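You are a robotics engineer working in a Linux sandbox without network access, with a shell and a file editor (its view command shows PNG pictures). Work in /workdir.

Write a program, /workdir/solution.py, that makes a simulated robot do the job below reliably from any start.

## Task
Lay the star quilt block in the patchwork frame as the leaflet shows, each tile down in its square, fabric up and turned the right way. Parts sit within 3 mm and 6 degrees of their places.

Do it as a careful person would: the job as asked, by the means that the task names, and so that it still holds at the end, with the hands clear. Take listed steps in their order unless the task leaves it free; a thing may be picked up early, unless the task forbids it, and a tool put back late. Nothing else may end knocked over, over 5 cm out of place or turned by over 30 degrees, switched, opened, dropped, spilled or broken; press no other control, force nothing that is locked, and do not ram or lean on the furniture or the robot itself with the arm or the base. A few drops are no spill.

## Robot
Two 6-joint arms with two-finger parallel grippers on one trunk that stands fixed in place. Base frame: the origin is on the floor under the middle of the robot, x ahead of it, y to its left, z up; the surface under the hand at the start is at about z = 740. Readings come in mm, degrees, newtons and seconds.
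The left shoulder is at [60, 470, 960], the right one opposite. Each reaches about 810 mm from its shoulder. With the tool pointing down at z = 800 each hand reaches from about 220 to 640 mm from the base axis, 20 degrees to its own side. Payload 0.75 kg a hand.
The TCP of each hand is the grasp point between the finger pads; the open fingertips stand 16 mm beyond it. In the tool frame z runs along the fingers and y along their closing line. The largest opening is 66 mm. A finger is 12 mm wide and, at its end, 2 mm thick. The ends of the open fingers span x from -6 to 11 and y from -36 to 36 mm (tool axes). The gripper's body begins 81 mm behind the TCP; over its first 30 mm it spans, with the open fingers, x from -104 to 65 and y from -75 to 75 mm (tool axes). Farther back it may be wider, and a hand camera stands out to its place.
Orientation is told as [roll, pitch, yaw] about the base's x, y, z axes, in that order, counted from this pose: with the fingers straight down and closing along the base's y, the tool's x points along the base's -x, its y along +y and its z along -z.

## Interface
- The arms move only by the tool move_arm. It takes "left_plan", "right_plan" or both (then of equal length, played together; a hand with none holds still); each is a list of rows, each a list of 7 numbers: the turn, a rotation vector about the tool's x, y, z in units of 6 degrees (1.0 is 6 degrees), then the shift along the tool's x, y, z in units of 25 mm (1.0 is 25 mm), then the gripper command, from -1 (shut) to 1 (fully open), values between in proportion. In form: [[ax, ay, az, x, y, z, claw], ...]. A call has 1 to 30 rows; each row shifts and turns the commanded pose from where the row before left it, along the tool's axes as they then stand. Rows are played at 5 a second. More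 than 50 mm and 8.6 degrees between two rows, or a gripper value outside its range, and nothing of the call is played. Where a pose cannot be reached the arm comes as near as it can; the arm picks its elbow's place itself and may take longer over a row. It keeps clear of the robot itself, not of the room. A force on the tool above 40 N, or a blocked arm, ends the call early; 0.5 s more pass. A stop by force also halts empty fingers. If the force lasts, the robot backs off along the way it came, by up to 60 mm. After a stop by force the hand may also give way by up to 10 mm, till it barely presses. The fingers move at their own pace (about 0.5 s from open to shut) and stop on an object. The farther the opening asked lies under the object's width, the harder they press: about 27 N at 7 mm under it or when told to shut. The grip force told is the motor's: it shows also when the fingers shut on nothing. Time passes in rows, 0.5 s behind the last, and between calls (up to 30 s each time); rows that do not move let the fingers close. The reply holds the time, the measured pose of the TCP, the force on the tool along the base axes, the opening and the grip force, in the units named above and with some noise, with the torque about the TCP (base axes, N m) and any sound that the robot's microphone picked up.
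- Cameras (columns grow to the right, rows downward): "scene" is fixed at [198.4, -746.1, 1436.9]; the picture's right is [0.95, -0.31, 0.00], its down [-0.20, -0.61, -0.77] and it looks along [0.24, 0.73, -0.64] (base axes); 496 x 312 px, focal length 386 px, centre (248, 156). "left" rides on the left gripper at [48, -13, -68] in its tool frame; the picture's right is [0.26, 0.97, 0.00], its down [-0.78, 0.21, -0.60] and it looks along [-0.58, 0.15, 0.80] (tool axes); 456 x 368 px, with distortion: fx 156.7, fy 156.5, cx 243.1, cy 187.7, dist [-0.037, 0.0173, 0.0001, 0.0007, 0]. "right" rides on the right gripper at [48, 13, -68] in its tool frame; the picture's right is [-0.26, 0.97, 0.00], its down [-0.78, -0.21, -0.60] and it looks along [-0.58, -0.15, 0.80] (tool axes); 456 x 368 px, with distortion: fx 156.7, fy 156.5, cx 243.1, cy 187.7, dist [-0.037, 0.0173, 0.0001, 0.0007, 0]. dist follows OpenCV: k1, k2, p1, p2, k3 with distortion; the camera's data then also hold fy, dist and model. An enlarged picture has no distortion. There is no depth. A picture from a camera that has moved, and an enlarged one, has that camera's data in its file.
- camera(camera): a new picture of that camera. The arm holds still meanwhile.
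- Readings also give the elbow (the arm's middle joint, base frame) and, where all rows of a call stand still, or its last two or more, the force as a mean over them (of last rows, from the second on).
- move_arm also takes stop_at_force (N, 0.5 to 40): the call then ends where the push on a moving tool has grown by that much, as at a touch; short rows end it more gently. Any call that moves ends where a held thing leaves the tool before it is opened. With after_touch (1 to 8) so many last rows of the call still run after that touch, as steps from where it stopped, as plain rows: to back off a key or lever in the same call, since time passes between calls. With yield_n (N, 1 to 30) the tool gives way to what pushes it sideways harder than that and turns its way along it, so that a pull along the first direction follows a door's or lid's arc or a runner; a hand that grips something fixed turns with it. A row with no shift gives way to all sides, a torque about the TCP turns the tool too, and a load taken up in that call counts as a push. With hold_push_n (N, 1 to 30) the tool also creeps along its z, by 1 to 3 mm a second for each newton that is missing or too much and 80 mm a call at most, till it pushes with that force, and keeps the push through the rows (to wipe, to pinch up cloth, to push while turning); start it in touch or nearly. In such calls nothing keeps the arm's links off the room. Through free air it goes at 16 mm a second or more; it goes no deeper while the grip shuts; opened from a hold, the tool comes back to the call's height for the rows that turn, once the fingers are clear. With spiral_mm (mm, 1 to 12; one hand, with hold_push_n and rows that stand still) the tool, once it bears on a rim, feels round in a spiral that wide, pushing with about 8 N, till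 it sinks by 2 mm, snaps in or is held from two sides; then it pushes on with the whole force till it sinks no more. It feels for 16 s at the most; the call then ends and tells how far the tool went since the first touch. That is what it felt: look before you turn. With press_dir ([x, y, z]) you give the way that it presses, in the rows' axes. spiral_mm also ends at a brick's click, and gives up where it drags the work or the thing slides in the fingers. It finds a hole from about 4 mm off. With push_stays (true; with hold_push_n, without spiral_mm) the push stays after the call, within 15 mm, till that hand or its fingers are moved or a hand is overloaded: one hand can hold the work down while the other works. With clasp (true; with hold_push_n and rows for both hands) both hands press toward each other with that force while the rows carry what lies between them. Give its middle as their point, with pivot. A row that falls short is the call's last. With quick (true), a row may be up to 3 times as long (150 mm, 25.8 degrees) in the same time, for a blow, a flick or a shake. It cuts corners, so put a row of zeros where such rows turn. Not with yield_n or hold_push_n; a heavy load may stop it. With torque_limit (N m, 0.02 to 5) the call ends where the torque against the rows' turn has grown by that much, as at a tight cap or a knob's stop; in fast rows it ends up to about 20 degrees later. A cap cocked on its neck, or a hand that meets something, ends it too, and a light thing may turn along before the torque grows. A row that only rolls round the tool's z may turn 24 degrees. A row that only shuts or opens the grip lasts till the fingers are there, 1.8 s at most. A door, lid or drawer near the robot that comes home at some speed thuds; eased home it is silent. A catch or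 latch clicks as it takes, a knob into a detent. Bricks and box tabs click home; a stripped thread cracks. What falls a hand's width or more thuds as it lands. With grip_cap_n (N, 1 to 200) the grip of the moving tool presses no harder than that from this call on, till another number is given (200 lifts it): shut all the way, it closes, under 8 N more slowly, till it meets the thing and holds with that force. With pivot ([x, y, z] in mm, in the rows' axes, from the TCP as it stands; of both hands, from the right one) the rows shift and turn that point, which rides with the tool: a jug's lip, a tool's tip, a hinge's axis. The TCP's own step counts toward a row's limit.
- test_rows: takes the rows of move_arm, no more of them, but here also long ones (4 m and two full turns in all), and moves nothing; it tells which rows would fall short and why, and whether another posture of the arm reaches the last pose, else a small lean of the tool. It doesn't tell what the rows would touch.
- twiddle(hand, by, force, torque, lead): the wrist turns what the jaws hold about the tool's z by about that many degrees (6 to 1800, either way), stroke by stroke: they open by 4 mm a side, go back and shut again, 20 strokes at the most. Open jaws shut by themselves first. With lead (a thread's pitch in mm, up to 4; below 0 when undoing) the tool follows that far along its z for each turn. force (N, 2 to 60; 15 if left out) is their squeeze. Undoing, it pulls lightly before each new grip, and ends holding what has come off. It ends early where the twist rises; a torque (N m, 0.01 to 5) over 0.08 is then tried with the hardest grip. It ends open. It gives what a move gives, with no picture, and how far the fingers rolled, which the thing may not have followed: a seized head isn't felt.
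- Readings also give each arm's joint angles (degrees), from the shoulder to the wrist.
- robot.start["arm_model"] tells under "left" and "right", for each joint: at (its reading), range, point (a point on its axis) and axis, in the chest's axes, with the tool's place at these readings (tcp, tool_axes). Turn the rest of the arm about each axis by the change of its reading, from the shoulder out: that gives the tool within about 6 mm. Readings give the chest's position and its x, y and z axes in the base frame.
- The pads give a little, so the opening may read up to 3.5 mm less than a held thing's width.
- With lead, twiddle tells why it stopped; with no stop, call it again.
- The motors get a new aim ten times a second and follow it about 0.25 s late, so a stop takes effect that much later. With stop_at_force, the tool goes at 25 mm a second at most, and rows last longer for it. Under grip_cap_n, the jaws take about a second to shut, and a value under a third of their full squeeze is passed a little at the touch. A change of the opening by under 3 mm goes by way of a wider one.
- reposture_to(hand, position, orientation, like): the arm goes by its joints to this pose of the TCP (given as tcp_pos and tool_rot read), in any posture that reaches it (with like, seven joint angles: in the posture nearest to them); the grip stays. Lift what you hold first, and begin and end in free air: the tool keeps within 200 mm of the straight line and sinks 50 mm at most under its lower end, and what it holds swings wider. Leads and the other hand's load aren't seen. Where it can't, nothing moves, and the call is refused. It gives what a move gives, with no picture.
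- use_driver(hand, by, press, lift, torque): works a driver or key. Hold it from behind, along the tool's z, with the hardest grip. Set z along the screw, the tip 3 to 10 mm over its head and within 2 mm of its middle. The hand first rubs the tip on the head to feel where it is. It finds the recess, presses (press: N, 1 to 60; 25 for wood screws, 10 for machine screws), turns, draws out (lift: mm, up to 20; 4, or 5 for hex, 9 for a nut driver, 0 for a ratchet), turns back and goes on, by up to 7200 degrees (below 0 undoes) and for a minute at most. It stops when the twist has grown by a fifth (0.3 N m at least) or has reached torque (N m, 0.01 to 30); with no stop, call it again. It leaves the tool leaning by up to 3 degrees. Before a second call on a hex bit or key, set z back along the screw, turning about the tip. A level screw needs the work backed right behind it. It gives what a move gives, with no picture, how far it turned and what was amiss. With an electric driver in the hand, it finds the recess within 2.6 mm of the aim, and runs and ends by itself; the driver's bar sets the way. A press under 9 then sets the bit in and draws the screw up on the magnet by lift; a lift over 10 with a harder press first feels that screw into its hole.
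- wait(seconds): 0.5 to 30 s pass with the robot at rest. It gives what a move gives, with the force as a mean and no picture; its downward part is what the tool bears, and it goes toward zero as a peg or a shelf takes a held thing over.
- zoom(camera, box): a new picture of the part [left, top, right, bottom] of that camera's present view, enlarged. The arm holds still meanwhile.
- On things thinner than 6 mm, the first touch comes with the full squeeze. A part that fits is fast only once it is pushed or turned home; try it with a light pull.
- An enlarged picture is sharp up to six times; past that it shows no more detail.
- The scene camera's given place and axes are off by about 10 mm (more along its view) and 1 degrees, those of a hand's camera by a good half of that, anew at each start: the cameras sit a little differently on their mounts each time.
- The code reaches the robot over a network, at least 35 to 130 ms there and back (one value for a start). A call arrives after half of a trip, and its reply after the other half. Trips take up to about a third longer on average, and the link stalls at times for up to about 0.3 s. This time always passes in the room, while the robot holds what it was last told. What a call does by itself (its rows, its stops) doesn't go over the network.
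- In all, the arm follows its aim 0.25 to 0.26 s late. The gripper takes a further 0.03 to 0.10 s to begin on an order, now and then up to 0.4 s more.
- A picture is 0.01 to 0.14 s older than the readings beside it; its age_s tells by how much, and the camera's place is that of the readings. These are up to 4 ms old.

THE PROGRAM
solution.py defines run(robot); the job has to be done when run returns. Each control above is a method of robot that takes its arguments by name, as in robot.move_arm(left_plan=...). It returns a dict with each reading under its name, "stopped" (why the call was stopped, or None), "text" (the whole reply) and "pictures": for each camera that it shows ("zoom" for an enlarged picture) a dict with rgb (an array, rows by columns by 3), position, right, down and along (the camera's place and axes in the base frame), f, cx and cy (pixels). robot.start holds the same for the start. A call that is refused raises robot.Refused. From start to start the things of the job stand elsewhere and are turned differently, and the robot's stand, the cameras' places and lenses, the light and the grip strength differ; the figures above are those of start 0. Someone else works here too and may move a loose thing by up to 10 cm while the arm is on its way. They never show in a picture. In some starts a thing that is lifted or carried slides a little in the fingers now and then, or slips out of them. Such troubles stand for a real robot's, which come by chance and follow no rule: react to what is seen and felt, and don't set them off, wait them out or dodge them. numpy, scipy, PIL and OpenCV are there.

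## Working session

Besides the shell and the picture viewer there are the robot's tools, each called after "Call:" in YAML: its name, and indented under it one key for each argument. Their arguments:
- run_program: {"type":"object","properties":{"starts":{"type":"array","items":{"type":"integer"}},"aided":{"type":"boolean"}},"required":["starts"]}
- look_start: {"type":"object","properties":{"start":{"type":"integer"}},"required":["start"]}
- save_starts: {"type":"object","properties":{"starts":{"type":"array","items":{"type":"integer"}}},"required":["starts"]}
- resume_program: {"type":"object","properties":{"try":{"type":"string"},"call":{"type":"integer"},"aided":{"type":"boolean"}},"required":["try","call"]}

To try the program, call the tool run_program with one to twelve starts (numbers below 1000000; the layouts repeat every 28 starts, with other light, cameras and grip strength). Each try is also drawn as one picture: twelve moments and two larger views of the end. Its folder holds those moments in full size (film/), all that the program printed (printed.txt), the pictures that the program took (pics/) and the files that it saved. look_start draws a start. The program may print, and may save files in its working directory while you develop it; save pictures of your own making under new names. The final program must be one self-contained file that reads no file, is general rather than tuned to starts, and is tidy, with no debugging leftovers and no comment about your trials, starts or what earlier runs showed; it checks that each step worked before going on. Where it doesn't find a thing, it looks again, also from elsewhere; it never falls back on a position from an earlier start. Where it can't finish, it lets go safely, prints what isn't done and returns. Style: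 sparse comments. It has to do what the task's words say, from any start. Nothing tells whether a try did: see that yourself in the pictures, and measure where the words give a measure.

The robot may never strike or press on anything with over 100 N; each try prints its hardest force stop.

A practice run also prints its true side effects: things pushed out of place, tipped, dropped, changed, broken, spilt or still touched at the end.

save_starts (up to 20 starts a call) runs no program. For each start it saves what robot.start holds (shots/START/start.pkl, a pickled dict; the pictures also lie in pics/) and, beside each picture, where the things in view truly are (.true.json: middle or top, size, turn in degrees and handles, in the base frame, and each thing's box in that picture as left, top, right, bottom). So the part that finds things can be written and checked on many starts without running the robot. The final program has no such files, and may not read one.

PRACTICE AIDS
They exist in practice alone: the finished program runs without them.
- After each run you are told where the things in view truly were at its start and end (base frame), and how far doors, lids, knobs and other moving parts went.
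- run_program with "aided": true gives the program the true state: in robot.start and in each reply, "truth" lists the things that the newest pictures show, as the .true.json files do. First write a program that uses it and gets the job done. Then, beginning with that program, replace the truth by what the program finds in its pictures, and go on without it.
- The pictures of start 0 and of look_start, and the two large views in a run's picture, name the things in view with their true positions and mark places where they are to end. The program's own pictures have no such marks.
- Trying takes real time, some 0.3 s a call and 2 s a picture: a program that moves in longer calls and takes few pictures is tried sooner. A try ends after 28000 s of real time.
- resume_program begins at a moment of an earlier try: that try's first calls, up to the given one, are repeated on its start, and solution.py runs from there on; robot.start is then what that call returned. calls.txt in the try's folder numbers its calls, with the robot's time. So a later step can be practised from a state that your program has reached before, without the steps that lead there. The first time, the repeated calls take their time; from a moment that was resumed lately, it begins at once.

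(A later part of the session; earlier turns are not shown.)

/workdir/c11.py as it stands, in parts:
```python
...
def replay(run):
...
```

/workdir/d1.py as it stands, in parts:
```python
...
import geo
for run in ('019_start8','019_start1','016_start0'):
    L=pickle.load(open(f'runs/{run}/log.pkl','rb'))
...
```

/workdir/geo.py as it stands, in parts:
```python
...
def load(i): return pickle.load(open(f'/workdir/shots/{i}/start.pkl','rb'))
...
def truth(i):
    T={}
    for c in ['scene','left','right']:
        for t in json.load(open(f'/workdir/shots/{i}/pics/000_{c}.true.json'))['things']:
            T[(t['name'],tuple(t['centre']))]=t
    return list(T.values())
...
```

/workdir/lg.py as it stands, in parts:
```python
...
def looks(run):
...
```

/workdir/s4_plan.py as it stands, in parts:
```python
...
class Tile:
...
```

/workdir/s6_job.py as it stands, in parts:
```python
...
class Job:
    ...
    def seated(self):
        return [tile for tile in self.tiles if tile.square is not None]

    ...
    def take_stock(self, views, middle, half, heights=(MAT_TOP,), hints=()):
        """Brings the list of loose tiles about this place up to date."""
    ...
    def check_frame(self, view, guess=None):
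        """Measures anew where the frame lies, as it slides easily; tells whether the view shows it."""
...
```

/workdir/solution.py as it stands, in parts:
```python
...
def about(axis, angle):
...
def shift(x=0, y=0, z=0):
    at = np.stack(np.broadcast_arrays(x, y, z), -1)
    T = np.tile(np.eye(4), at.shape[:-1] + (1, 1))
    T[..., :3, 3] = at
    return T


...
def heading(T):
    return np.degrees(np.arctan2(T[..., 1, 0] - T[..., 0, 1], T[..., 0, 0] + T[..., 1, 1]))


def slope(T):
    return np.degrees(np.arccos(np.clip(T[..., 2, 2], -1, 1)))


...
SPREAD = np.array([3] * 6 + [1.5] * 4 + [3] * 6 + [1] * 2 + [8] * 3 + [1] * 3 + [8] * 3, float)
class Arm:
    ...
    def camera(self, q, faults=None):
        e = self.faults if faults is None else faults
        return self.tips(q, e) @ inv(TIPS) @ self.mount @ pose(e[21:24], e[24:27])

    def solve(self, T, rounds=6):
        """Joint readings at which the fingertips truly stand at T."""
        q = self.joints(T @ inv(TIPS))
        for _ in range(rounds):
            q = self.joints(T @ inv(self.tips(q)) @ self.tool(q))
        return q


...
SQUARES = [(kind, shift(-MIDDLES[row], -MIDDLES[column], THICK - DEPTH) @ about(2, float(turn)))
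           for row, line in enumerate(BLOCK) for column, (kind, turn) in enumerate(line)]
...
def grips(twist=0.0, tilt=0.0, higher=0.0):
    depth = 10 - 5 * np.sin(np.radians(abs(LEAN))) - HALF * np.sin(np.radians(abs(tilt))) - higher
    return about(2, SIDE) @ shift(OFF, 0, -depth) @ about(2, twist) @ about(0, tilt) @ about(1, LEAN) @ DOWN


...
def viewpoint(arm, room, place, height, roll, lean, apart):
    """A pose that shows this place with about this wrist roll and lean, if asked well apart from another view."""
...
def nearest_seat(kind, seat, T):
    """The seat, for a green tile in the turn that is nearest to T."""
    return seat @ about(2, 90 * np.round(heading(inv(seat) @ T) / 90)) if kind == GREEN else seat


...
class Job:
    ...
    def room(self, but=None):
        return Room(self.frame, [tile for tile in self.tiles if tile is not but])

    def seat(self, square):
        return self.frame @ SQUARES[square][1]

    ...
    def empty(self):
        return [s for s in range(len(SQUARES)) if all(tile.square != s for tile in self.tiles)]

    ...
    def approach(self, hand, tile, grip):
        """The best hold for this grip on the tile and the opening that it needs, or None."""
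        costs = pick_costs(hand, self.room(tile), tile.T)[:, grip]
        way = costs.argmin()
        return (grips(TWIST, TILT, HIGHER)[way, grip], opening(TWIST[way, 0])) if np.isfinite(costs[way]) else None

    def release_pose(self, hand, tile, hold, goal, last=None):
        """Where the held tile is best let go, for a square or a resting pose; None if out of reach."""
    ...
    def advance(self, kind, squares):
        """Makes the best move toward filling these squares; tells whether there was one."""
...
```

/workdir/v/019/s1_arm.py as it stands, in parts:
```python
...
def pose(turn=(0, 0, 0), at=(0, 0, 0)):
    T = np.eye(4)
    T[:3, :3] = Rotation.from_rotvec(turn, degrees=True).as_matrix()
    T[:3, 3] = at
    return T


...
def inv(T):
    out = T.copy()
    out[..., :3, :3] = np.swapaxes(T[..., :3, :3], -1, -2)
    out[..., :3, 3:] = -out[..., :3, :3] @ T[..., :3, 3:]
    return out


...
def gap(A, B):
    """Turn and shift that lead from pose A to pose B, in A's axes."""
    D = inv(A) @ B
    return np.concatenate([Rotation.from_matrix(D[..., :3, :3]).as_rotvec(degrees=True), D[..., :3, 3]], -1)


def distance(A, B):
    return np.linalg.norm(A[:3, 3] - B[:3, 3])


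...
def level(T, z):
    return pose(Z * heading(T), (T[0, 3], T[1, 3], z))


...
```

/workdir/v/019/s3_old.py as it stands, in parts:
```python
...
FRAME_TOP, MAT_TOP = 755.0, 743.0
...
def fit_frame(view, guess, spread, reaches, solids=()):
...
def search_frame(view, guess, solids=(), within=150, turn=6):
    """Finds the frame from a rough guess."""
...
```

```bash
cd /workdir && mv s3_old.py v/ && cat > d2.py <<'E'
from c11 import *
np.set_printoptions(precision=1)
rng=np.random.default_rng(0)
for run in ('019_start8','019_start1'):
    J,L,V=replay(run);J.take_stock(V,J.frame[:2,3],(260,460));F=J.frame
    res=[]
    for v in V[:5]+V[12:17]:
        g=F@pose(Z*rng.uniform(-8,8),(*rng.uniform(-100,100,2),0));T=search_frame(v,g);f=fit_frame(v,T,(8,8,8,40,40,40),(14,14,9,6,4,2,2))
        res.append(np.r_[np.linalg.norm(gap(F,T)[3:5]),distance(F,f.T),f.share*10])
    print(run,'empty');print(np.array(res).T)
    res=[]
    for v in looks(run):
        if v.tag!='seat2': continue
        J.tiles=[]
        for k,T,s in v.tiles:
            t=Tile(k,T);t.square=s;t.seat=inv(v.frame)@T if s is not None else None;J.tiles.append(t)
        g=level(v.frame,FRAME_TOP)@pose(Z*rng.uniform(-10,10),(*rng.uniform(-70,70,2),0))
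        T=search_frame(v,g,[(t.kind,t.seat) for t in J.seated()]);J.frame=g;ok=J.check_frame(v,T)
        J2=J.frame
        g2=level(v.frame,FRAME_TOP)@pose(Z*rng.uniform(-2,2),(*rng.uniform(-8,8,2),0));J.frame=g2;ok2=J.check_frame(v)
        res.append((len(J.seated()),np.linalg.norm(gap(v.frame,T)[3:5]),ok,distance(J2,v.frame),ok2,distance(J.frame,v.frame)))
    print(np.array(res).T)
E
OMP_NUM_THREADS=1 python3 d2.py
```

```text
019_start8 empty
[[1.5 3.9 1.8 2.1 0.7 2.8 3.3 1.2 2.1 1.4]
 [0.2 0.2 0.4 0.2 0.4 0.2 0.3 0.3 0.2 0.1]
 [8.2 8.4 7.2 7.9 8.7 7.8 8.  7.1 8.4 7.9]]
[[ 0.   1.   2.   3.   4.   5.   6.   6.   7.   8.   9.  10.  11.  12.  13.  14.  15. ]
 [ 1.7  1.1  1.   3.   2.4  2.1  2.4  1.5  6.4  2.7  5.2  2.8  2.3  9.8  2.1  4.6  2.8]
 [ 1.   1.   1.   1.   1.   1.   1.   1.   1.   1.   1.   1.   1.   1.   1.   1.   1. ]
 [ 0.4  0.7  0.7  0.6  0.3  0.6  2.7  0.8  0.6  0.5  0.4  0.2  0.5  0.9  0.2  0.7  0.5]
 [ 1.   1.   1.   1.   1.   1.   1.   1.   1.   1.   1.   1.   1.   1.   1.   1.   1. ]
 [ 0.4  0.7  0.7  0.6  0.3  0.6  2.8  0.9  0.7  0.5  0.4  0.3  0.5  0.8  2.   0.7  0.5]]
019_start1 empty
[[2.1 0.2 1.4 1.4 0.9 0.3 2.9 1.5 1.9 0.7]
 [0.3 0.1 0.1 0.3 0.1 0.3 0.4 0.3 0.  0.3]
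 [7.7 7.9 7.3 7.7 8.3 8.2 8.1 7.6 7.4 8.1]]
[[ 0.   1.   2.   3.   4.   5.   6.   7.   8.   9.  10.  11.  11.  12.  13.  14.  15.  15. ]
 [ 2.5  2.3  1.4  1.5  1.7  1.1  4.   4.3  1.3  1.   3.7  3.5  3.1  2.9  4.   2.5  1.8  4.7]
 [ 1.   1.   1.   1.   1.   1.   1.   1.   1.   1.   1.   1.   1.   1.   1.   1.   1.   1. ]
 [ 0.3  0.6  0.4  0.5  0.4  0.6  0.3  0.6  0.3  0.4  0.5  0.1  0.5  0.6  0.6  0.3  0.5  0.3]
 [ 1.   1.   1.   1.   1.   1.   1.   1.   1.   1.   1.   1.   1.   1.   1.   1.   1.   1. ]
 [ 0.3  0.6  0.4  0.5  0.4  0.6  0.3  0.8  0.4  0.4  0.5  0.1  0.5  0.6  0.6  0.3  0.5  0.4]]
```

```bash
cd /workdir && cat > d3.py <<'E'
import solution,geo,time,sys
from solution import *
solution.say=lambda *a: None
OFFS={**{i:(50,50) for i in(1,8,17,21,23)},14:(50,0),19:(50,0),7:(-50,150),25:(-50,150),**{i:(0,100) for i in(5,10,16)},**{i:(0,50) for i in(3,9,27)},2:(-50,0),20:(-50,0),24:(-50,100),26:(-50,50)}
for st in map(int,sys.argv[2:]):
    rng=np.random.default_rng(st+100*int(sys.argv[1]))
    class R: start=geo.load(st)
    J=Job(R)
    for a in J.hands: a.faults=rng.normal(size=len(SPREAD))*np.array([.6,.6,.6,2.5,2.5,2.5]+[.4]*4+[1.5]*6+[.3]*2+[2]*3+[.5]*3+[4]*3);a.q=a.solve(a.home)
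    J.frame=shift(482+OFFS.get(st,(0,0))[0],-30+OFFS.get(st,(0,0))[1],755)
    J.tiles=[Tile(dict(y=0,r=1,g=2)[t['name'][0]],shift(*t['centre'][:2],sum(t['foot_top_z'])/2+7.5)@about(2,t['yaw']+dict(y=0,r=180.,g=-90.)[t['name'][0]])) for t in geo.truth(st)]
    log=[];t0=time.time()
    def use(h):
        if h is not J.hand: J.hand.q=J.hand.solve(J.hand.home);J.hand=h
    def move(tile,g,goal):
        h=J.hand;hold,_=J.approach(h,tile,g);rel=J.release_pose(h,tile,hold,goal);h.q=h.solve(shift(z=45)@rel@hold)
        tw=gap(grips()[g],hold)
        if abs(tw[:3]).max()>1: log.append('tw%.0f'%abs(tw[:3]).max())
        if np.ndim(goal): tile.T=shift(z=-2)@rel;tile.restings+=1;log.append('rest')
        else:
            tile.T=nearest_seat(tile.kind,J.seat(goal),rel);tile.square=goal
            if slope(rel)>1: log.append('tip%.0f'%slope(rel))
            if abs(heading(inv(J.seat(goal))@tile.T))>5: log.append('TURN')
            if viewpoint(h,J.room(),tile.T[:2,3],55,h.q[5],10,h.camera(h.q)) is None: log.append('NOVIEW')
    J.use,J.move=use,move
    for it in range(40):
        e=J.empty()
        if not e: break
        k=min(SQUARES[s][0] for s in e);sq=[s for s in e if SQUARES[s][0]==k]
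        if not J.advance(k,sq): log.append(f'STUCK {k} {sq} '+str([t.T[:2,3].round().tolist() for t in J.tiles if t.kind==k and t.square is None]));break
    print(st,len(J.tiles),*log,'%.0fs'%(time.time()-t0),flush=True)
E
mkdir -p v/off && cp solution.py geo.py d3.py v/off/ && cd v/off && (OMP_NUM_THREADS=1 nohup python3 d3.py 0 $(seq 0 2 27) > o1.txt 2>&1 &) ; (OMP_NUM_THREADS=1 nohup python3 d3.py 0 $(seq 1 2 27) > o2.txt 2>&1 &); sleep 420; cat o1.txt o2.txt
```

```text
0 16 tip8 tw9 22s
2 16 18s
4 16 tip8 14s
6 16 tip4 tw10 20s
8 16 rest tip16 tip8 21s
10 16 tw10 21s
12 16 tip8 tw8 23s
14 16 tip4 tip20 20s
16 16 19s
18 16 tw10 tip8 21s
20 16 21s
22 16 tip4 19s
24 16 24s
26 16 tw8 21s
1 16 tw8 tip24 tip8 11s
3 16 tw10 tip4 17s
5 16 tw8 tip8 tip4 19s
7 16 24s
9 16 tip4 tw16 24s
11 16 tip4 tw9 tw8 20s
13 16 tip4 22s
15 16 tip8 20s
17 16 rest tip20 tip8 tw9 tip4 21s
19 16 tip8 tip20 tip8 tip4 21s
21 16 tw8 tip20 tip8 18s
23 16 tip4 tip16 tip8 18s
25 16 tw16 tip4 tw8 tw10 24s
27 16 23s
```

Call:
run_program:
  starts: [36,42,45,47,49,51,37,53]

```text
start 36: the program ran to its end; ended at 958 s after 496 calls; force stops 0; side effects: none; picture: runs/020_start36/film.png
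truly, at the start (base frame, mm): yellow and black patch tile middle [575.0, 210.0, 750.0], turned -180.0 degrees; red and white patch tile middle [389.0, -178.0, 750.0], turned 149.0 degrees; red and white patch tile middle [528.0, -341.0, 750.0], turned -103.0 degrees; green dotted patch tile middle [380.0, -252.0, 750.0], turned -102.0 degrees; yellow and black patch tile middle [494.0, 232.0, 750.0], turned -45.0 degrees; red and white patch tile middle [475.0, -157.0, 750.0], turned 57.0 degrees; red and white patch tile middle [575.0, 292.0, 750.0], turned -176.0 degrees; green dotted patch tile middle [447.0, 314.0, 750.0], turned 9.0 degrees; yellow and black patch tile middle [659.0, -188.0, 750.0], turned 163.0 degrees; red and white patch tile middle [374.0, 278.0, 750.0], turned -16.0 degrees; red and white patch tile middle [646.0, -330.0, 750.0], turned 160.0 degrees; green dotted patch tile middle [655.0, 210.0, 750.0], turned 92.0 degrees; yellow and black patch tile middle [586.0, -183.0, 750.0], turned -180.0 degrees; red and white patch tile middle [655.0, 292.0, 750.0], turned 180.0 degrees; red and white patch tile middle [415.0, 210.0, 750.0], turned 87.0 degrees; green dotted patch tile middle [575.0, -252.0, 750.0], turned 3.0 degrees
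truly, at the end (base frame, mm): yellow and black patch tile middle [501.0, -10.0, 758.0], turned -90.0 degrees; red and white patch tile middle [624.0, -10.0, 758.0], turned 0.0 degrees; red and white patch tile middle [440.0, -11.0, 758.0], turned 90.0 degrees; green dotted patch tile middle [623.0, -72.0, 758.0], turned -90.0 degrees; yellow and black patch tile middle [562.0, 50.0, 758.0], turned 89.0 degrees; red and white patch tile middle [501.0, -72.0, 758.0], turned -90.0 degrees; red and white patch tile middle [440.0, 51.0, 758.0], turned -180.0 degrees; green dotted patch tile middle [623.0, 112.0, 758.0], turned 0.0 degrees; yellow and black patch tile middle [501.0, 50.0, 758.0], turned 180.0 degrees; red and white patch tile middle [624.0, 51.0, 758.0], turned -90.0 degrees; red and white patch tile middle [562.0, -72.0, 758.0], turned 180.0 degrees; green dotted patch tile middle [440.0, 112.0, 758.0], turned 90.0 degrees; yellow and black patch tile middle [563.0, -11.0, 758.0], turned 0.0 degrees; red and white patch tile middle [563.0, 112.0, 758.0], turned 90.0 degrees; red and white patch tile middle [501.0, 112.0, 758.0], turned 0.0 degrees; green dotted patch tile middle [440.0, -71.0, 758.0], turned 180.0 degrees

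start 42: the program ran to its end; ended at 1102 s after 576 calls; force stops 1, the hardest at 41 N; side effects: none; picture: runs/020_start42/film.png
truly, at the start (base frame, mm): yellow and black patch tile middle [575.0, 160.0, 750.0], turned -180.0 degrees; red and white patch tile middle [366.0, -224.0, 750.0], turned 75.0 degrees; red and white patch tile middle [499.0, -323.0, 750.0], turned -126.0 degrees; green dotted patch tile middle [378.0, -335.0, 750.0], turned 93.0 degrees; yellow and black patch tile middle [495.0, 160.0, 750.0], turned -90.0 degrees; red and white patch tile middle [495.0, -220.0, 750.0], turned 93.0 degrees; red and white patch tile middle [575.0, 242.0, 750.0], turned -176.0 degrees; green dotted patch tile middle [495.0, 242.0, 750.0], turned 88.0 degrees; yellow and black patch tile middle [655.0, -220.0, 750.0], turned 0.0 degrees; red and white patch tile middle [399.0, 315.0, 750.0], turned -24.0 degrees; red and white patch tile middle [702.0, -290.0, 750.0], turned 82.0 degrees; green dotted patch tile middle [655.0, 160.0, 750.0], turned 92.0 degrees; yellow and black patch tile middle [572.0, -199.0, 750.0], turned 82.0 degrees; red and white patch tile middle [625.0, 334.0, 750.0], turned 104.0 degrees; red and white patch tile middle [415.0, 160.0, 750.0], turned 87.0 degrees; green dotted patch tile middle [587.0, -322.0, 750.0], turned -161.0 degrees
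truly, at the end (base frame, mm): yellow and black patch tile middle [560.0, -2.0, 758.0], turned 89.0 degrees; red and white patch tile middle [498.0, -124.0, 758.0], turned -91.0 degrees; red and white patch tile middle [621.0, -2.0, 758.0], turned -90.0 degrees; green dotted patch tile middle [437.0, -124.0, 758.0], turned 180.0 degrees; yellow and black patch tile middle [499.0, -2.0, 758.0], turned 179.0 degrees; red and white patch tile middle [620.0, -64.0, 758.0], turned 0.0 degrees; red and white patch tile middle [499.0, 60.0, 758.0], turned -1.0 degrees; green dotted patch tile middle [621.0, 59.0, 758.0], turned 0.0 degrees; yellow and black patch tile middle [560.0, -63.0, 758.0], turned 0.0 degrees; red and white patch tile middle [437.0, -63.0, 758.0], turned 90.0 degrees; red and white patch tile middle [559.0, -125.0, 758.0], turned 180.0 degrees; green dotted patch tile middle [438.0, 60.0, 758.0], turned 89.0 degrees; yellow and black patch tile middle [499.0, -62.0, 758.0], turned -90.0 degrees; red and white patch tile middle [561.0, 59.0, 758.0], turned 90.0 degrees; red and white patch tile middle [437.0, -1.0, 758.0], turned 180.0 degrees; green dotted patch tile middle [621.0, -124.0, 758.0], turned -90.0 degrees

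start 45: the program ran to its end; ended at 1983 s after 984 calls; force stops 0; side effects: none; picture: runs/020_start45/film.png
truly, at the start (base frame, mm): yellow and black patch tile middle [575.0, 210.0, 750.0], turned -180.0 degrees; red and white patch tile middle [415.0, -170.0, 750.0], turned 1.0 degrees; red and white patch tile middle [453.0, -269.0, 750.0], turned 0.0 degrees; green dotted patch tile middle [372.0, -255.0, 750.0], turned 15.0 degrees; yellow and black patch tile middle [495.0, 210.0, 750.0], turned -90.0 degrees; red and white patch tile middle [495.0, -170.0, 750.0], turned 93.0 degrees; red and white patch tile middle [575.0, 292.0, 750.0], turned -176.0 degrees; green dotted patch tile middle [495.0, 292.0, 750.0], turned 88.0 degrees; yellow and black patch tile middle [678.0, -171.0, 750.0], turned -145.0 degrees; red and white patch tile middle [415.0, 273.0, 750.0], turned 89.0 degrees; red and white patch tile middle [695.0, -340.0, 750.0], turned -96.0 degrees; green dotted patch tile middle [655.0, 210.0, 750.0], turned 92.0 degrees; yellow and black patch tile middle [575.0, -170.0, 750.0], turned 177.0 degrees; red and white patch tile middle [722.0, 291.0, 750.0], turned 165.0 degrees; red and white patch tile middle [415.0, 210.0, 750.0], turned 87.0 degrees; green dotted patch tile middle [621.0, -265.0, 750.0], turned 28.0 degrees
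truly, at the end (base frame, mm): yellow and black patch tile middle [488.0, 54.0, 758.0], turned 177.0 degrees; red and white patch tile middle [542.0, -72.0, 758.0], turned 177.0 degrees; red and white patch tile middle [491.0, 115.0, 758.0], turned -3.0 degrees; green dotted patch tile middle [604.0, -75.0, 758.0], turned -93.0 degrees; yellow and black patch tile middle [550.0, 50.0, 758.0], turned 87.0 degrees; red and white patch tile middle [607.0, -14.0, 758.0], turned -3.0 degrees; red and white patch tile middle [611.0, 47.0, 758.0], turned -93.0 degrees; green dotted patch tile middle [614.0, 108.0, 758.0], turned -3.0 degrees; yellow and black patch tile middle [485.0, -7.0, 758.0], turned -93.0 degrees; red and white patch tile middle [482.0, -68.0, 758.0], turned -93.0 degrees; red and white patch tile middle [553.0, 112.0, 758.0], turned 87.0 degrees; green dotted patch tile middle [430.0, 119.0, 758.0], turned 87.0 degrees; yellow and black patch tile middle [545.0, -11.0, 758.0], turned -3.0 degrees; red and white patch tile middle [725.0, 297.0, 750.0], turned 164.0 degrees; red and white patch tile middle [427.0, 57.0, 758.0], turned 176.0 degrees; green dotted patch tile middle [420.0, -65.0, 758.0], turned 177.0 degrees
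Not done: no red and white tile is down in row 4 from the far side, square 3 from the left.

start 47: the program ran to its end; ended at 1083 s after 546 calls; force stops 0; side effects: none; picture: runs/020_start47/film.png
truly, at the start (base frame, mm): yellow and black patch tile middle [575.0, 160.0, 750.0], turned -180.0 degrees; red and white patch tile middle [415.0, -220.0, 750.0], turned 1.0 degrees; red and white patch tile middle [504.0, -294.0, 750.0], turned 85.0 degrees; green dotted patch tile middle [395.0, -303.0, 750.0], turned 18.0 degrees; yellow and black patch tile middle [495.0, 160.0, 750.0], turned -90.0 degrees; red and white patch tile middle [493.0, -199.0, 750.0], turned -12.0 degrees; red and white patch tile middle [570.0, 322.0, 750.0], turned -26.0 degrees; green dotted patch tile middle [470.0, 308.0, 750.0], turned -171.0 degrees; yellow and black patch tile middle [655.0, -220.0, 750.0], turned 0.0 degrees; red and white patch tile middle [415.0, 242.0, 750.0], turned 89.0 degrees; red and white patch tile middle [687.0, -311.0, 750.0], turned 49.0 degrees; green dotted patch tile middle [655.0, 160.0, 750.0], turned 92.0 degrees; yellow and black patch tile middle [575.0, -220.0, 750.0], turned 177.0 degrees; red and white patch tile middle [615.0, 242.0, 750.0], turned -168.0 degrees; red and white patch tile middle [434.0, 180.0, 750.0], turned 180.0 degrees; green dotted patch tile middle [575.0, -302.0, 750.0], turned 3.0 degrees
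truly, at the end (base frame, mm): yellow and black patch tile middle [561.0, 0.0, 758.0], turned 90.0 degrees; red and white patch tile middle [438.0, -60.0, 758.0], turned 89.0 degrees; red and white patch tile middle [499.0, -122.0, 758.0], turned -90.0 degrees; green dotted patch tile middle [621.0, -122.0, 758.0], turned -90.0 degrees; yellow and black patch tile middle [500.0, 1.0, 758.0], turned 180.0 degrees; red and white patch tile middle [560.0, -122.0, 758.0], turned 179.0 degrees; red and white patch tile middle [622.0, 0.0, 758.0], turned -90.0 degrees; green dotted patch tile middle [623.0, 62.0, 758.0], turned -1.0 degrees; yellow and black patch tile middle [561.0, -60.0, 758.0], turned -1.0 degrees; red and white patch tile middle [438.0, 1.0, 758.0], turned 179.0 degrees; red and white patch tile middle [622.0, -61.0, 758.0], turned -1.0 degrees; green dotted patch tile middle [438.0, 62.0, 758.0], turned 90.0 degrees; yellow and black patch tile middle [499.0, -60.0, 758.0], turned -90.0 degrees; red and white patch tile middle [562.0, 62.0, 758.0], turned 90.0 degrees; red and white patch tile middle [500.0, 62.0, 758.0], turned 0.0 degrees; green dotted patch tile middle [438.0, -121.0, 758.0], turned 180.0 degrees

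start 49: the program ran to its end; ended at 929 s after 473 calls; force stops 0; side effects: none; picture: runs/020_start49/film.png
truly, at the start (base frame, mm): yellow and black patch tile middle [575.0, 210.0, 750.0], turned -180.0 degrees; red and white patch tile middle [371.0, -207.0, 750.0], turned 20.0 degrees; red and white patch tile middle [495.0, -252.0, 750.0], turned 177.0 degrees; green dotted patch tile middle [409.0, -313.0, 750.0], turned -30.0 degrees; yellow and black patch tile middle [495.0, 210.0, 750.0], turned -90.0 degrees; red and white patch tile middle [495.0, -170.0, 750.0], turned 93.0 degrees; red and white patch tile middle [564.0, 306.0, 750.0], turned 158.0 degrees; green dotted patch tile middle [486.0, 321.0, 750.0], turned -131.0 degrees; yellow and black patch tile middle [655.0, -170.0, 750.0], turned 0.0 degrees; red and white patch tile middle [374.0, 344.0, 750.0], turned -154.0 degrees; red and white patch tile middle [689.0, -263.0, 750.0], turned -112.0 degrees; green dotted patch tile middle [655.0, 210.0, 750.0], turned 92.0 degrees; yellow and black patch tile middle [571.0, -151.0, 750.0], turned -170.0 degrees; red and white patch tile middle [680.0, 283.0, 750.0], turned 99.0 degrees; red and white patch tile middle [379.0, 207.0, 750.0], turned 31.0 degrees; green dotted patch tile middle [570.0, -268.0, 750.0], turned -50.0 degrees
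truly, at the end (base frame, mm): yellow and black patch tile middle [563.0, 51.0, 758.0], turned 90.0 degrees; red and white patch tile middle [440.0, -10.0, 758.0], turned 90.0 degrees; red and white patch tile middle [501.0, -72.0, 758.0], turned -90.0 degrees; green dotted patch tile middle [624.0, -72.0, 758.0], turned -90.0 degrees; yellow and black patch tile middle [502.0, 51.0, 758.0], turned -180.0 degrees; red and white patch tile middle [623.0, -10.0, 758.0], turned 0.0 degrees; red and white patch tile middle [439.0, 50.0, 758.0], turned 180.0 degrees; green dotted patch tile middle [623.0, 112.0, 758.0], turned 0.0 degrees; yellow and black patch tile middle [562.0, -10.0, 758.0], turned 0.0 degrees; red and white patch tile middle [623.0, 51.0, 758.0], turned -90.0 degrees; green dotted patch tile middle [440.0, 112.0, 758.0], turned 90.0 degrees; yellow and black patch tile middle [502.0, -10.0, 758.0], turned -90.0 degrees; red and white patch tile middle [500.0, 112.0, 758.0], turned 0.0 degrees; red and white patch tile middle [562.0, 112.0, 758.0], turned 90.0 degrees; green dotted patch tile middle [440.0, -72.0, 758.0], turned 180.0 degrees

start 51: the program ran to its end; ended at 1189 s after 603 calls; force stops 17, the hardest at 40 N; side effects: none; picture: runs/020_start51/film.png
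truly, at the start (base frame, mm): yellow and black patch tile middle [566.0, 200.0, 750.0], turned 22.0 degrees; red and white patch tile middle [415.0, -170.0, 750.0], turned 1.0 degrees; red and white patch tile middle [536.0, -345.0, 750.0], turned -129.0 degrees; green dotted patch tile middle [373.0, -255.0, 750.0], turned 105.0 degrees; yellow and black patch tile middle [495.0, 210.0, 750.0], turned -90.0 degrees; red and white patch tile middle [506.0, -194.0, 750.0], turned -73.0 degrees; red and white patch tile middle [582.0, 314.0, 750.0], turned 142.0 degrees; green dotted patch tile middle [503.0, 307.0, 750.0], turned 170.0 degrees; yellow and black patch tile middle [646.0, -176.0, 750.0], turned -51.0 degrees; red and white patch tile middle [385.0, 304.0, 750.0], turned 76.0 degrees; red and white patch tile middle [623.0, -338.0, 750.0], turned 20.0 degrees; green dotted patch tile middle [675.0, 220.0, 750.0], turned -84.0 degrees; yellow and black patch tile middle [575.0, -170.0, 750.0], turned 177.0 degrees; red and white patch tile middle [655.0, 292.0, 750.0], turned 180.0 degrees; red and white patch tile middle [415.0, 210.0, 750.0], turned 87.0 degrees; green dotted patch tile middle [575.0, -252.0, 750.0], turned 3.0 degrees
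truly, at the end (base frame, mm): yellow and black patch tile middle [562.0, 49.0, 758.0], turned 90.0 degrees; red and white patch tile middle [501.0, -73.0, 758.0], turned -91.0 degrees; red and white patch tile middle [562.0, -74.0, 758.0], turned 180.0 degrees; green dotted patch tile middle [623.0, -73.0, 758.0], turned -90.0 degrees; yellow and black patch tile middle [501.0, 49.0, 758.0], turned 180.0 degrees; red and white patch tile middle [623.0, -12.0, 758.0], turned 0.0 degrees; red and white patch tile middle [440.0, 49.0, 758.0], turned 180.0 degrees; green dotted patch tile middle [624.0, 110.0, 758.0], turned 0.0 degrees; yellow and black patch tile middle [562.0, -12.0, 758.0], turned 0.0 degrees; red and white patch tile middle [501.0, 110.0, 758.0], turned 0.0 degrees; red and white patch tile middle [440.0, -12.0, 758.0], turned 90.0 degrees; green dotted patch tile middle [439.0, -73.0, 758.0], turned 180.0 degrees; yellow and black patch tile middle [501.0, -12.0, 758.0], turned -90.0 degrees; red and white patch tile middle [563.0, 111.0, 758.0], turned 90.0 degrees; red and white patch tile middle [623.0, 49.0, 758.0], turned -90.0 degrees; green dotted patch tile middle [440.0, 111.0, 758.0], turned 90.0 degrees

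start 37: the program ran to its end; ended at 1016 s after 559 calls; force stops 0; side effects: none; picture: runs/020_start37/film.png
truly, at the start (base frame, mm): yellow and black patch tile middle [525.0, 210.0, 750.0], turned -180.0 degrees; red and white patch tile middle [365.0, -170.0, 750.0], turned 1.0 degrees; red and white patch tile middle [492.0, -334.0, 750.0], turned -168.0 degrees; green dotted patch tile middle [363.0, -326.0, 750.0], turned -140.0 degrees; yellow and black patch tile middle [445.0, 210.0, 750.0], turned -90.0 degrees; red and white patch tile middle [444.0, -153.0, 750.0], turned -21.0 degrees; red and white patch tile middle [525.0, 292.0, 750.0], turned -176.0 degrees; green dotted patch tile middle [452.0, 325.0, 750.0], turned -179.0 degrees; yellow and black patch tile middle [588.0, -150.0, 750.0], turned -178.0 degrees; red and white patch tile middle [365.0, 292.0, 750.0], turned 89.0 degrees; red and white patch tile middle [617.0, -329.0, 750.0], turned -32.0 degrees; green dotted patch tile middle [605.0, 210.0, 750.0], turned 92.0 degrees; yellow and black patch tile middle [525.0, -170.0, 750.0], turned 177.0 degrees; red and white patch tile middle [705.0, 315.0, 747.0], turned -97.0 degrees; red and white patch tile middle [353.0, 220.0, 750.0], turned 107.0 degrees; green dotted patch tile middle [538.0, -248.0, 750.0], turned 78.0 degrees
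truly, at the end (base frame, mm): yellow and black patch tile middle [513.0, 51.0, 758.0], turned 90.0 degrees; red and white patch tile middle [512.0, -72.0, 758.0], turned 180.0 degrees; red and white patch tile middle [390.0, -11.0, 758.0], turned 90.0 degrees; green dotted patch tile middle [573.0, -72.0, 758.0], turned -90.0 degrees; yellow and black patch tile middle [513.0, -10.0, 758.0], turned 0.0 degrees; red and white patch tile middle [451.0, -71.0, 758.0], turned -90.0 degrees; red and white patch tile middle [451.0, 112.0, 758.0], turned 0.0 degrees; green dotted patch tile middle [574.0, 112.0, 758.0], turned 0.0 degrees; yellow and black patch tile middle [452.0, -11.0, 758.0], turned -90.0 degrees; red and white patch tile middle [390.0, 50.0, 758.0], turned -180.0 degrees; red and white patch tile middle [574.0, -11.0, 758.0], turned 0.0 degrees; green dotted patch tile middle [390.0, 112.0, 758.0], turned 90.0 degrees; yellow and black patch tile middle [451.0, 51.0, 758.0], turned 180.0 degrees; red and white patch tile middle [573.0, 51.0, 758.0], turned -90.0 degrees; red and white patch tile middle [512.0, 112.0, 758.0], turned 90.0 degrees; green dotted patch tile middle [390.0, -72.0, 758.0], turned 180.0 degrees

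start 53: the program ran to its end; ended at 906 s after 467 calls; force stops 0; side effects: none; picture: runs/020_start53/film.png
truly, at the start (base frame, mm): yellow and black patch tile middle [475.0, 310.0, 750.0], turned -180.0 degrees; red and white patch tile middle [315.0, -70.0, 750.0], turned 1.0 degrees; red and white patch tile middle [395.0, -152.0, 750.0], turned 177.0 degrees; green dotted patch tile middle [290.0, -166.0, 750.0], turned 149.0 degrees; yellow and black patch tile middle [395.0, 310.0, 750.0], turned -90.0 degrees; red and white patch tile middle [395.0, -70.0, 750.0], turned 93.0 degrees; red and white patch tile middle [475.0, 392.0, 750.0], turned -176.0 degrees; green dotted patch tile middle [406.0, 404.0, 750.0], turned -101.0 degrees; yellow and black patch tile middle [555.0, -70.0, 750.0], turned 0.0 degrees; red and white patch tile middle [295.0, 420.0, 750.0], turned -164.0 degrees; red and white patch tile middle [639.0, -133.0, 749.0], turned -87.0 degrees; green dotted patch tile middle [578.0, 338.0, 750.0], turned 77.0 degrees; yellow and black patch tile middle [475.0, -70.0, 750.0], turned 177.0 degrees; red and white patch tile middle [556.0, 451.0, 750.0], turned -14.0 degrees; red and white patch tile middle [315.0, 310.0, 750.0], turned 87.0 degrees; green dotted patch tile middle [527.0, -211.0, 750.0], turned -129.0 degrees
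truly, at the end (base frame, mm): yellow and black patch tile middle [461.0, 151.0, 758.0], turned 90.0 degrees; red and white patch tile middle [338.0, 89.0, 758.0], turned 90.0 degrees; red and white patch tile middle [461.0, 28.0, 758.0], turned -180.0 degrees; green dotted patch tile middle [521.0, 28.0, 758.0], turned -90.0 degrees; yellow and black patch tile middle [400.0, 151.0, 758.0], turned 180.0 degrees; red and white patch tile middle [338.0, 151.0, 758.0], turned 180.0 degrees; red and white patch tile middle [460.0, 212.0, 758.0], turned 90.0 degrees; green dotted patch tile middle [338.0, 212.0, 758.0], turned 90.0 degrees; yellow and black patch tile middle [461.0, 89.0, 758.0], turned 0.0 degrees; red and white patch tile middle [521.0, 89.0, 758.0], turned 0.0 degrees; red and white patch tile middle [400.0, 28.0, 758.0], turned -89.0 degrees; green dotted patch tile middle [522.0, 212.0, 758.0], turned 0.0 degrees; yellow and black patch tile middle [399.0, 89.0, 758.0], turned -91.0 degrees; red and white patch tile middle [399.0, 211.0, 758.0], turned 0.0 degrees; red and white patch tile middle [522.0, 150.0, 758.0], turned -90.0 degrees; green dotted patch tile middle [338.0, 28.0, 758.0], turned 180.0 degrees
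```

```bash
cd /workdir && cp solution.py v/sol_020.py && for s in 36 37 42 47 49 51 53; do echo "== $s"; grep -E 'STOP|NOT|put back|push|pressed|gone|found|slid|REFUSED|not seen|False|inspect' runs/020_start$s/say.txt | cut -c1-170; done
```

```text
== 36
  slid [ 0.3  6.8  0.2  2.7 -0.3 -6.3] 0.98
gone 2 [664.3 204.9 757.2]
found 2 [676.9 287.1 757.5] 2.8 0.0
pick left 2 [664.3 204.9] 180.0 27.0 0.0 [0. 0. 0. 0. 0. 0.] w 58.1 False
inspect 6
== 37
gone 1 [522.9 295.  757.6]
found 1 [480.2 211.3 757.9] 2.7 0.0
pick left 1 [522.9 295. ] 0.0 0.0 0.0 [0. 0. 0. 0. 0. 0.] w 58.5 False
put back
put back
inspect 6
== 42
  NOT SEATED
push left 1 [549.8  57.7 767.5] [ 0.3  1.2 -0. ] 0.7 20.0
  pressed [-0.7 -0.3  0.2  1.6 -0.7 -1.6] [0.0, 0.7, 12.4]
put back
STOP stopped in row 3 (right hand): the force on the tool passed its limit at 41 N (the readings are from after the stop); the commanded pose is now the measured one [ 37
gone 2 [ 377.1 -328.9  764.2]
found 2 [ 379.6 -337.5  757.2] 3.1 0.0
pick right 2 [ 377.1 -328.9] 0.0 0.0 0.0 [0. 0. 0. 0. 0. 0.] w 57.7 False
inspect 6
== 47
put back
put back
inspect 6
== 49
  slid [ 1.9  2.   1.   0.2 -0.5 -5.2] 0.97
inspect 6
== 51
gone 0 [494.6 204.5 757.9]
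pick left 0 [494.6 204.5] 0.0 9.0 0.0 [0. 0. 0. 0. 0. 0.] w 57.6 False
found 0 [550.3 186.4 757. ] -99.7 0.0
found 1 [641.  276.3 776. ] -1.9 6.3
  slid [ 0.   2.2  0.5  0.1 -0.7 -5.8] 0.97
gone 1 [641.  276.3 776. ]
pick left 1 [641.  276.3] 180.0 18.0 0.0 [0. 0. 0. 0. 0. 0.] w 57.7 False
put back
STOP stopped in row 30 (right hand): the force on the tool passed its limit at 40 N (the readings are from after the stop); the commanded pose is now the measured one [ 4
STOP stopped in row 5 (right hand): the force on the tool passed its limit at 40 N (the readings are from after the stop); the commanded pose is now the measured one [ 48
STOP stopped in row 2 (right hand): the force on the tool passed its limit at 40 N (the readings are from after the stop); the commanded pose is now the measured one [ 49
STOP stopped in row 3 (right hand): the force on the tool passed its limit at 40 N (the readings are from after the stop); the commanded pose is now the measured one [ 49
STOP stopped in row 2 (right hand): the force on the tool passed its limit at 40 N (the readings are from after the stop); the commanded pose is now the measured one [ 49
STOP stopped in row 2 (right hand): the force on the tool passed its limit at 40 N (the readings are from after the stop); the commanded pose is now the measured one [ 49
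STOP stopped in row 3 (right hand): the force on the tool passed its limit at 40 N (the readings are from after the stop); the commanded pose is now the measured one [ 49
STOP stopped in row 2 (right hand): the force on the tool passed its limit at 40 N (the readings are from after the stop); the commanded pose is now the measured one [ 49
STOP stopped in row 2 (right hand): the force on the tool passed its limit at 40 N (the readings are from after the stop); the commanded pose is now the measured one [ 49
STOP stopped in row 3 (right hand): the force on the tool passed its limit at 40 N (the readings are from after the stop); the commanded pose is now the measured one [ 49
STOP stopped in row 2 (right hand): the force on the tool passed its limit at 40 N (the readings are from after the stop); the commanded pose is now the measured one [ 49
STOP stopped in row 2 (right hand): the force on the tool passed its limit at 40 N (the readings are from after the stop); the commanded pose is now the measured one [ 49
STOP stopped in row 3 (right hand): the force on the tool passed its limit at 40 N (the readings are from after the stop); the commanded pose is now the measured one [ 49
STOP stopped in row 3 (right hand): the force on the tool passed its limit at 40 N (the readings are from after the stop); the commanded pose is now the measured one [ 49
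STOP stopped in row 2 (right hand): the force on the tool passed its limit at 40 N (the readings are from after the stop); the commanded pose is now the measured one [ 49
STOP stopped in row 3 (right hand): the force on the tool passed its limit at 40 N (the readings are from after the stop); the commanded pose is now the measured one [ 49
STOP stopped in row 3 (right hand): the force on the tool passed its limit at 40 N (the readings are from after the stop); the commanded pose is now the measured one [ 49
found 2 [ 461.5 -216.3  757. ] 34.4 0.0
  NOT SEATED
push left 2 [610.  103.8 767.5] [ 0.5 -1.3 -0. ] 0.7 20.0
  pressed [ 0.1  0.1  0.2  0.3 -0.5 -2.2] [-15.7, 10.4, 14.5]
put back
inspect 6
== 53
inspect 6
```

```bash
cd /workdir && grep -vE '^new|  lay' runs/020_start45/say.txt | cut -c1-140 | head -120
```

```text
frame [535.2  20.8] 24 23 0.6 1.0
tiles [4 7 4]
pick right 0 [ 578.6 -170.1] 0.0 9.0 0.0 [-0.1  0.1  0.2  0.5 -0.2  0.6] w 46.8 True
pick right 0 [ 539.1 -249.4] 180.0 36.0 10.0 [-0.2  0.2  0.1  0.7  1.6 -0.2] w 47.1 True
  seat 6 [ 0.  -0.1 -0.2 -0.5 -0.3 -0.7] up -0.6 0.99 2 turn 0.0
pick right 0 [ 682.1 -171.2] 0.0 27.0 0.0 [ 0.2 -0.3 -0.  -0.9  0.5 -0.4] w 46.7 True
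  seat 10 [ 0.   0.4 -0.  -0.4  0.2 -0.4] up -0.3 0.99 2 turn 0.0
pick left 0 [577.8 211.8] 270.0 9.0 0.0 [-0.2 -0.1  0.3 -1.   1.1  1.2] w 47.0 True
  seat 9 [-0.   0.1 -0.   0.3  0.4 -0.2] up -0.1 1.00 2 turn 0.0
pick left 0 [497.8 211.8] 90.0 18.0 0.0 [-0.1  0.1  0.2  0.6 -0.  -1.1] w 47.0 True
  seat 5 [ 0.  -0.   0.3  0.  -0.1 -0.2] up -0.2 1.00 2 turn 0.0
found 2 [645.8 193.5 777.8] 3.7 2.5
found 1 [423.1 211.8 770.2] -95.3 6.8
found 0 [538.2  74.3 775. ] -44.7 0.0
pick right 1 [ 499.1 -171.1] 0.0 36.0 10.0 [ 0.2  0.2 -0.3  0.9  0.   0.4] w 47.0 True
  seat 2 [-0.3  0.1 -0.3  0.1 -0.5 -0.1] up 0.1 1.00 2 turn 0.0
pick left 1 [423.1 211.8] 90.0 36.0 10.0 [ 0.  0.  0.  0. -0.  0.] w 58.2 False
pick left 1 [578.5 293.8] 90.0 36.0 10.0 [ 0.3 -0.1  0.3  0.9 -1.2 -0.1] w 47.2 True
  seat 1 [-0.1 -0.2  0.7 -0.2  0.1  0. ] up 0.2 1.00 2 turn 0.0
pick left 1 [417.2 211.6] 270.0 9.0 0.0 [-0.   0.2 -0.1 -0.3  0.4  0.1] w 47.0 True
  seat 14 [-0.3  0.2  0.   0.1 -0.2  0. ] up 0.2 1.00 2 turn 0.0
gone 1 [417.1 212.1 757.3]
pick left 1 [417.2 274.9] 0.0 0.0 0.0 [ 0.3 -0.1 -0.1  0.7 -1.   0.9] w 47.1 True
  seat 13 [-0.2  0.1 -0.1  0.4  0.4  0.1] up 0.2 1.00 2 turn 0.0
gone 0 [538.2  74.3 775. ]
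found 0 [571.2  19.5 773.9] -134.6 0.0
found 0 [528.   66.7 778.8] -45.7 0.0
found 2 [496.6 288.6 773.4] -2.3 10.6
gone 0 [528.   66.7 778.8]
gone 2 [645.8 193.5 777.8]
gone 0 [575.9  22.6 773.8]
found 1 [614.1  47.2 773.6] 90.2 0.0
found 0 [554.5  45.8 776.2] 90.7 4.4
found 1 [611.4 -10.7 776.1] 178.1 0.0
pick right 1 [ 417.8 -170.4] 270.0 27.0 0.0 [-0.  -0.2 -0.1  0.4 -0.7  0.2] w 46.9 True
  seat 7 [-0.1  0.4  0.3  0.3  0.6 -0.2] up 0.0 0.99 2 turn 0.0
pick right 1 [ 455.9 -269.7] 180.0 0.0 0.0 [ 0.2  0.1  0.  -0.5  0.3 -1.2] w 46.8 True
  seat 11 [-0.3 -0.1 -0.2 -0.1  0.4 -0.2] up -0.0 0.99 2 turn 0.0
pick right 1 [ 700. -341.] 90.0 18.0 0.0 [-0.1 -0.3  0.1 -1.8  0.4  1.1] w 47.1 True
pick left 1 [ 402.4 -155.8] 180.0 36.0 10.0 [ 0.   0.4  0.1  1.1  0.5 -0.4] w 47.1 True
  seat 4 [-0.3  0.5  0.3  0.  -0.   0. ] up 0.4 1.00 2 turn 0.0
push right 1 [611.4 -10.7 776.1] [-39.  -22.5   0. ] 1.5 40.0
  pressed [  0.4   0.   -0.5 -37.8 -22.3 -14. ] [12.7, 9.8, 0.8]
gone 1 [614.1  47.2 773.6]
gone 0 [554.5  45.8 776.2]
gone 1 [611.4 -10.7 776.1]
found 2 [ 620.5 -172.2  755.9] -50.0 0.0
found 1 [491.1 -85.5 779.5] 83.6 5.3
pick left 1 [491.1 -85.5] 0.0 36.0 0.0 [ 6.   0.2 -8.   2.1 -0.6 -0.4] w 0.0 False
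pick left 1 [490.7 -82.5] 0.0 36.0 10.0 [ 5.8  0.3 -8.1 -0.5  0.2  0.5] w 0.1 False
pick right 1 [488.2 -79.9] 270.0 0.0 0.0 [-0.3  0.1 -0.  -0.4 -0.2  1.6] w 0.0 False
pick right 1 [483.  -80.9] 180.0 0.0 0.0 [0. 0. 0. 0. 0. 0.] w 58.0 False
pick left 1 [480.4 -76.7] 0.0 27.0 10.0 [ 9.  -0.4 -6.6  0.9  0.  -1.9] w 61.8 False
pick right 1 [480.2 -79.1] 90.0 18.0 10.0 [ 2.9 -0.2 -9.7  0.8  0.4 -1. ] w 50.2 True
pick left 1 [ 401.4 -155.4] 0.0 36.0 10.0 [-0.1  0.1  0.4 -1.5  1.6  0.8] w 47.1 True
frame not seen 62 0.3
frame not seen 63 0.3
put back
pick left 1 [ 401.6 -155.8] 0.0 36.0 0.0 [-0.1  0.   0.2  1.3 -0.  -0.3] w 46.9 True
  seat 8 [ 0.4 -0.3 -0.1  0.3 -0.2 -0.5] up -0.2 1.00 2 turn 0.0
gone 2 [ 624.9 -265.8  757.7]
pick right 2 [ 624.9 -265.8] 270.0 18.0 0.0 [0. 0. 0. 0. 0. 0.] w 57.9 False
pick left 2 [658.6 212.1] 180.0 18.0 0.0 [-0.1 -0.1  0.  -0.2  0.9 -0.5] w 47.0 True
  seat 12 [ 0.2  0.5 -0.1 -0.1  0.3  0.1] up 0.4 0.98 2 turn 0.0
pick right 2 [ 374.3 -255.8] 0.0 27.0 0.0 [-0.4 -0.  -0.1  0.1  1.4 -0.1] w 46.7 True
  seat 3 [ 0.4 -0.6  0.1 -0.1 -0.3 -0.2] up 0.2 0.96 2 turn 0.0
pick left 2 [496.6 288.6] 270.0 27.0 0.0 [0. 0. 0. 0. 0. 0.] w 58.0 False
pick left 2 [497.3 294.2] 270.0 27.0 0.0 [ 0.2  0.2  0.4 -0.5 -0.   1.3] w 47.0 True
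  seat 0 [-0.2  0.   0.2  0.4 -0.4 -0.2] up -0.1 0.98 2 turn 0.0
pick right 2 [ 620.5 -172.2] 270.0 18.0 0.0 [-0.   0.4  0.1  0.5  0.7  0.4] w 46.9 True
  seat 15 [-0.2  0.2  0.2  0.6  0.   0.1] up 0.2 0.96 2 turn 0.0
inspect 6
  seat 12 [ 0.   0.1 -0.  -0.2  0.5 -0.6] up -0.5 0.98 1 turn 0.0
  seat 1 [-0.2  0.6  0.5 -0.1  0.2  0.2] up 0.5 1.00 3 turn 0.0
  seat 14 [ 0.  -0.1  0.   0.  -0.1  0.1] up 0.1 1.00 3 turn 0.0
  seat 7 [-0.4  1.9  0.1  0.1  0.7  0.5] up 1.5 0.99 2 turn 0.0
  NOT SEEN 11
  seat 13 [ 0.1 -0.5  0.1  0.3  0.3 -0. ] up 0.2 1.00 3 turn 0.0
  seat 0 [-0.2 -0.2  0.1  0.4 -0.4 -0. ] up 0.2 0.98 3 turn 0.0
  seat 2 [ 0.2 -0.6  0.1  0.1 -0.6 -0.1] up 0.3 1.00 3 turn 0.0
  seat 10 [-0.3 -0.   0.1 -0.4  0.4  0.2] up 0.3 1.00 3 turn 0.0
  seat 9 [-0.1 -0.1 -0.1  0.1  0.3  0.1] up 0.1 1.00 3 turn 0.0
  seat 5 [ 0.2 -0.1  0.2  0.1 -0.2 -0. ] up 0.1 1.00 3 turn 0.0
  seat 6 [ 0.1 -0.2  0.2 -1.  -0.5  0. ] up 0.1 1.00 3 turn 0.0
  seat 4 [-0.2 -0.1  0.3  0.1  0.   0.2] up 0.3 1.00 3 turn 0.0
  seat 3 [-0.3 -0.2  0.2  0.1 -0.3  0.2] up 0.4 0.96 2 turn 0.0
  seat 15 [ 0.2  0.3  0.2  0.6  0.  -0.4] up -0.2 0.98 1 turn 0.0
  seat 8 [ 0.3 -0.5 -0.1  0.5 -0.2  0.1] up 0.4 1.00 2 turn 0.0
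found 0 [514.5  53.6 779.1] -48.1 0.0
gone 2 [497.2 294.5 756.8]
found 2 [591.8 -87.  777.8] -2.8 0.0
found 2 [604.2  88.6 774.5] -3.2 0.0
gone 0 [514.5  53.6 779.1]
found 1 [496.9  81.8 777.1] 178.5 10.1
gone 1 [496.9  81.8 777.1]
pick right 1 [496.9  81.8] 90.0 27.0 0.0 [-4.5  0.   8.9  1.1  0.  -2.2] w 63.1 False
gone 2 [604.2  88.6 774.5]
found 2 [605.2  95.4 780.3] 176.9 0.0
found 1 [431.7  43.  781.3] -3.2 8.1
gone 1 [431.7  43.  781.3]
pick right 1 [431.7  43. ] 180.0 36.0 10.0 [ 0.   0.   0.   1.5  0.  -2. ] w 57.8 False
found 2 [417.1 -67.6 780.6] -3.7 0.0
gone 2 [417.1 -67.6 780.6]
found 0 [531.7 -15.9 777.7] -1.7 3.9
found 0 [460.2  24.7 783. ] 42.2 0.0
gone 0 [531.7 -15.9 777.7]
found 1 [496.1  78.  781. ] 178.9 6.7
gone 0 [460.2  24.7 783. ]
gone 1 [496.1  78.  781. ]
pick right 1 [496.1  78. ] 90.0 36.0 0.0 [-5.9  0.   8.1  0.   0.   0. ] w 62.9 False
found 1 [428.3  -9.4 782.9] -93.2 8.7
gone 1 [428.3  -9.4 782.9]
pick right 1 [428.3  -9.4] 90.0 0.0 0.0 [0. 0. 0. 0. 0. 0.] w 58.0 False
found 0 [514.4  48.8 779.5] -46.6 6.7
found 1 [431.5  43.3 779.9] -3.2 7.5
gone 0 [514.4  48.8 779.5]
pick right 1 [431.5  43.3] 180.0 36.0 10.0 [ 0.1  0.  -0.   2.2  0.  -0.3] w 0.0 False
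pick right 1 [426.4  43.1] 180.0 27.0 10.0 [ 4.5  0.  -8.9  0.   0.   0. ] w 62.9 False
pick right 1 [426.2  47.2] 270.0 27.0 10.0 [-4.1 -0.2 -1.7  0.2 -0.6 -3.6] w 46.9 True
pick right 1 [ 541.2 -186.4] 270.0 0.0 0.0 [ 0.5 -0.   0.3 -0.8 -0.   1.4] w 46.8 True
```

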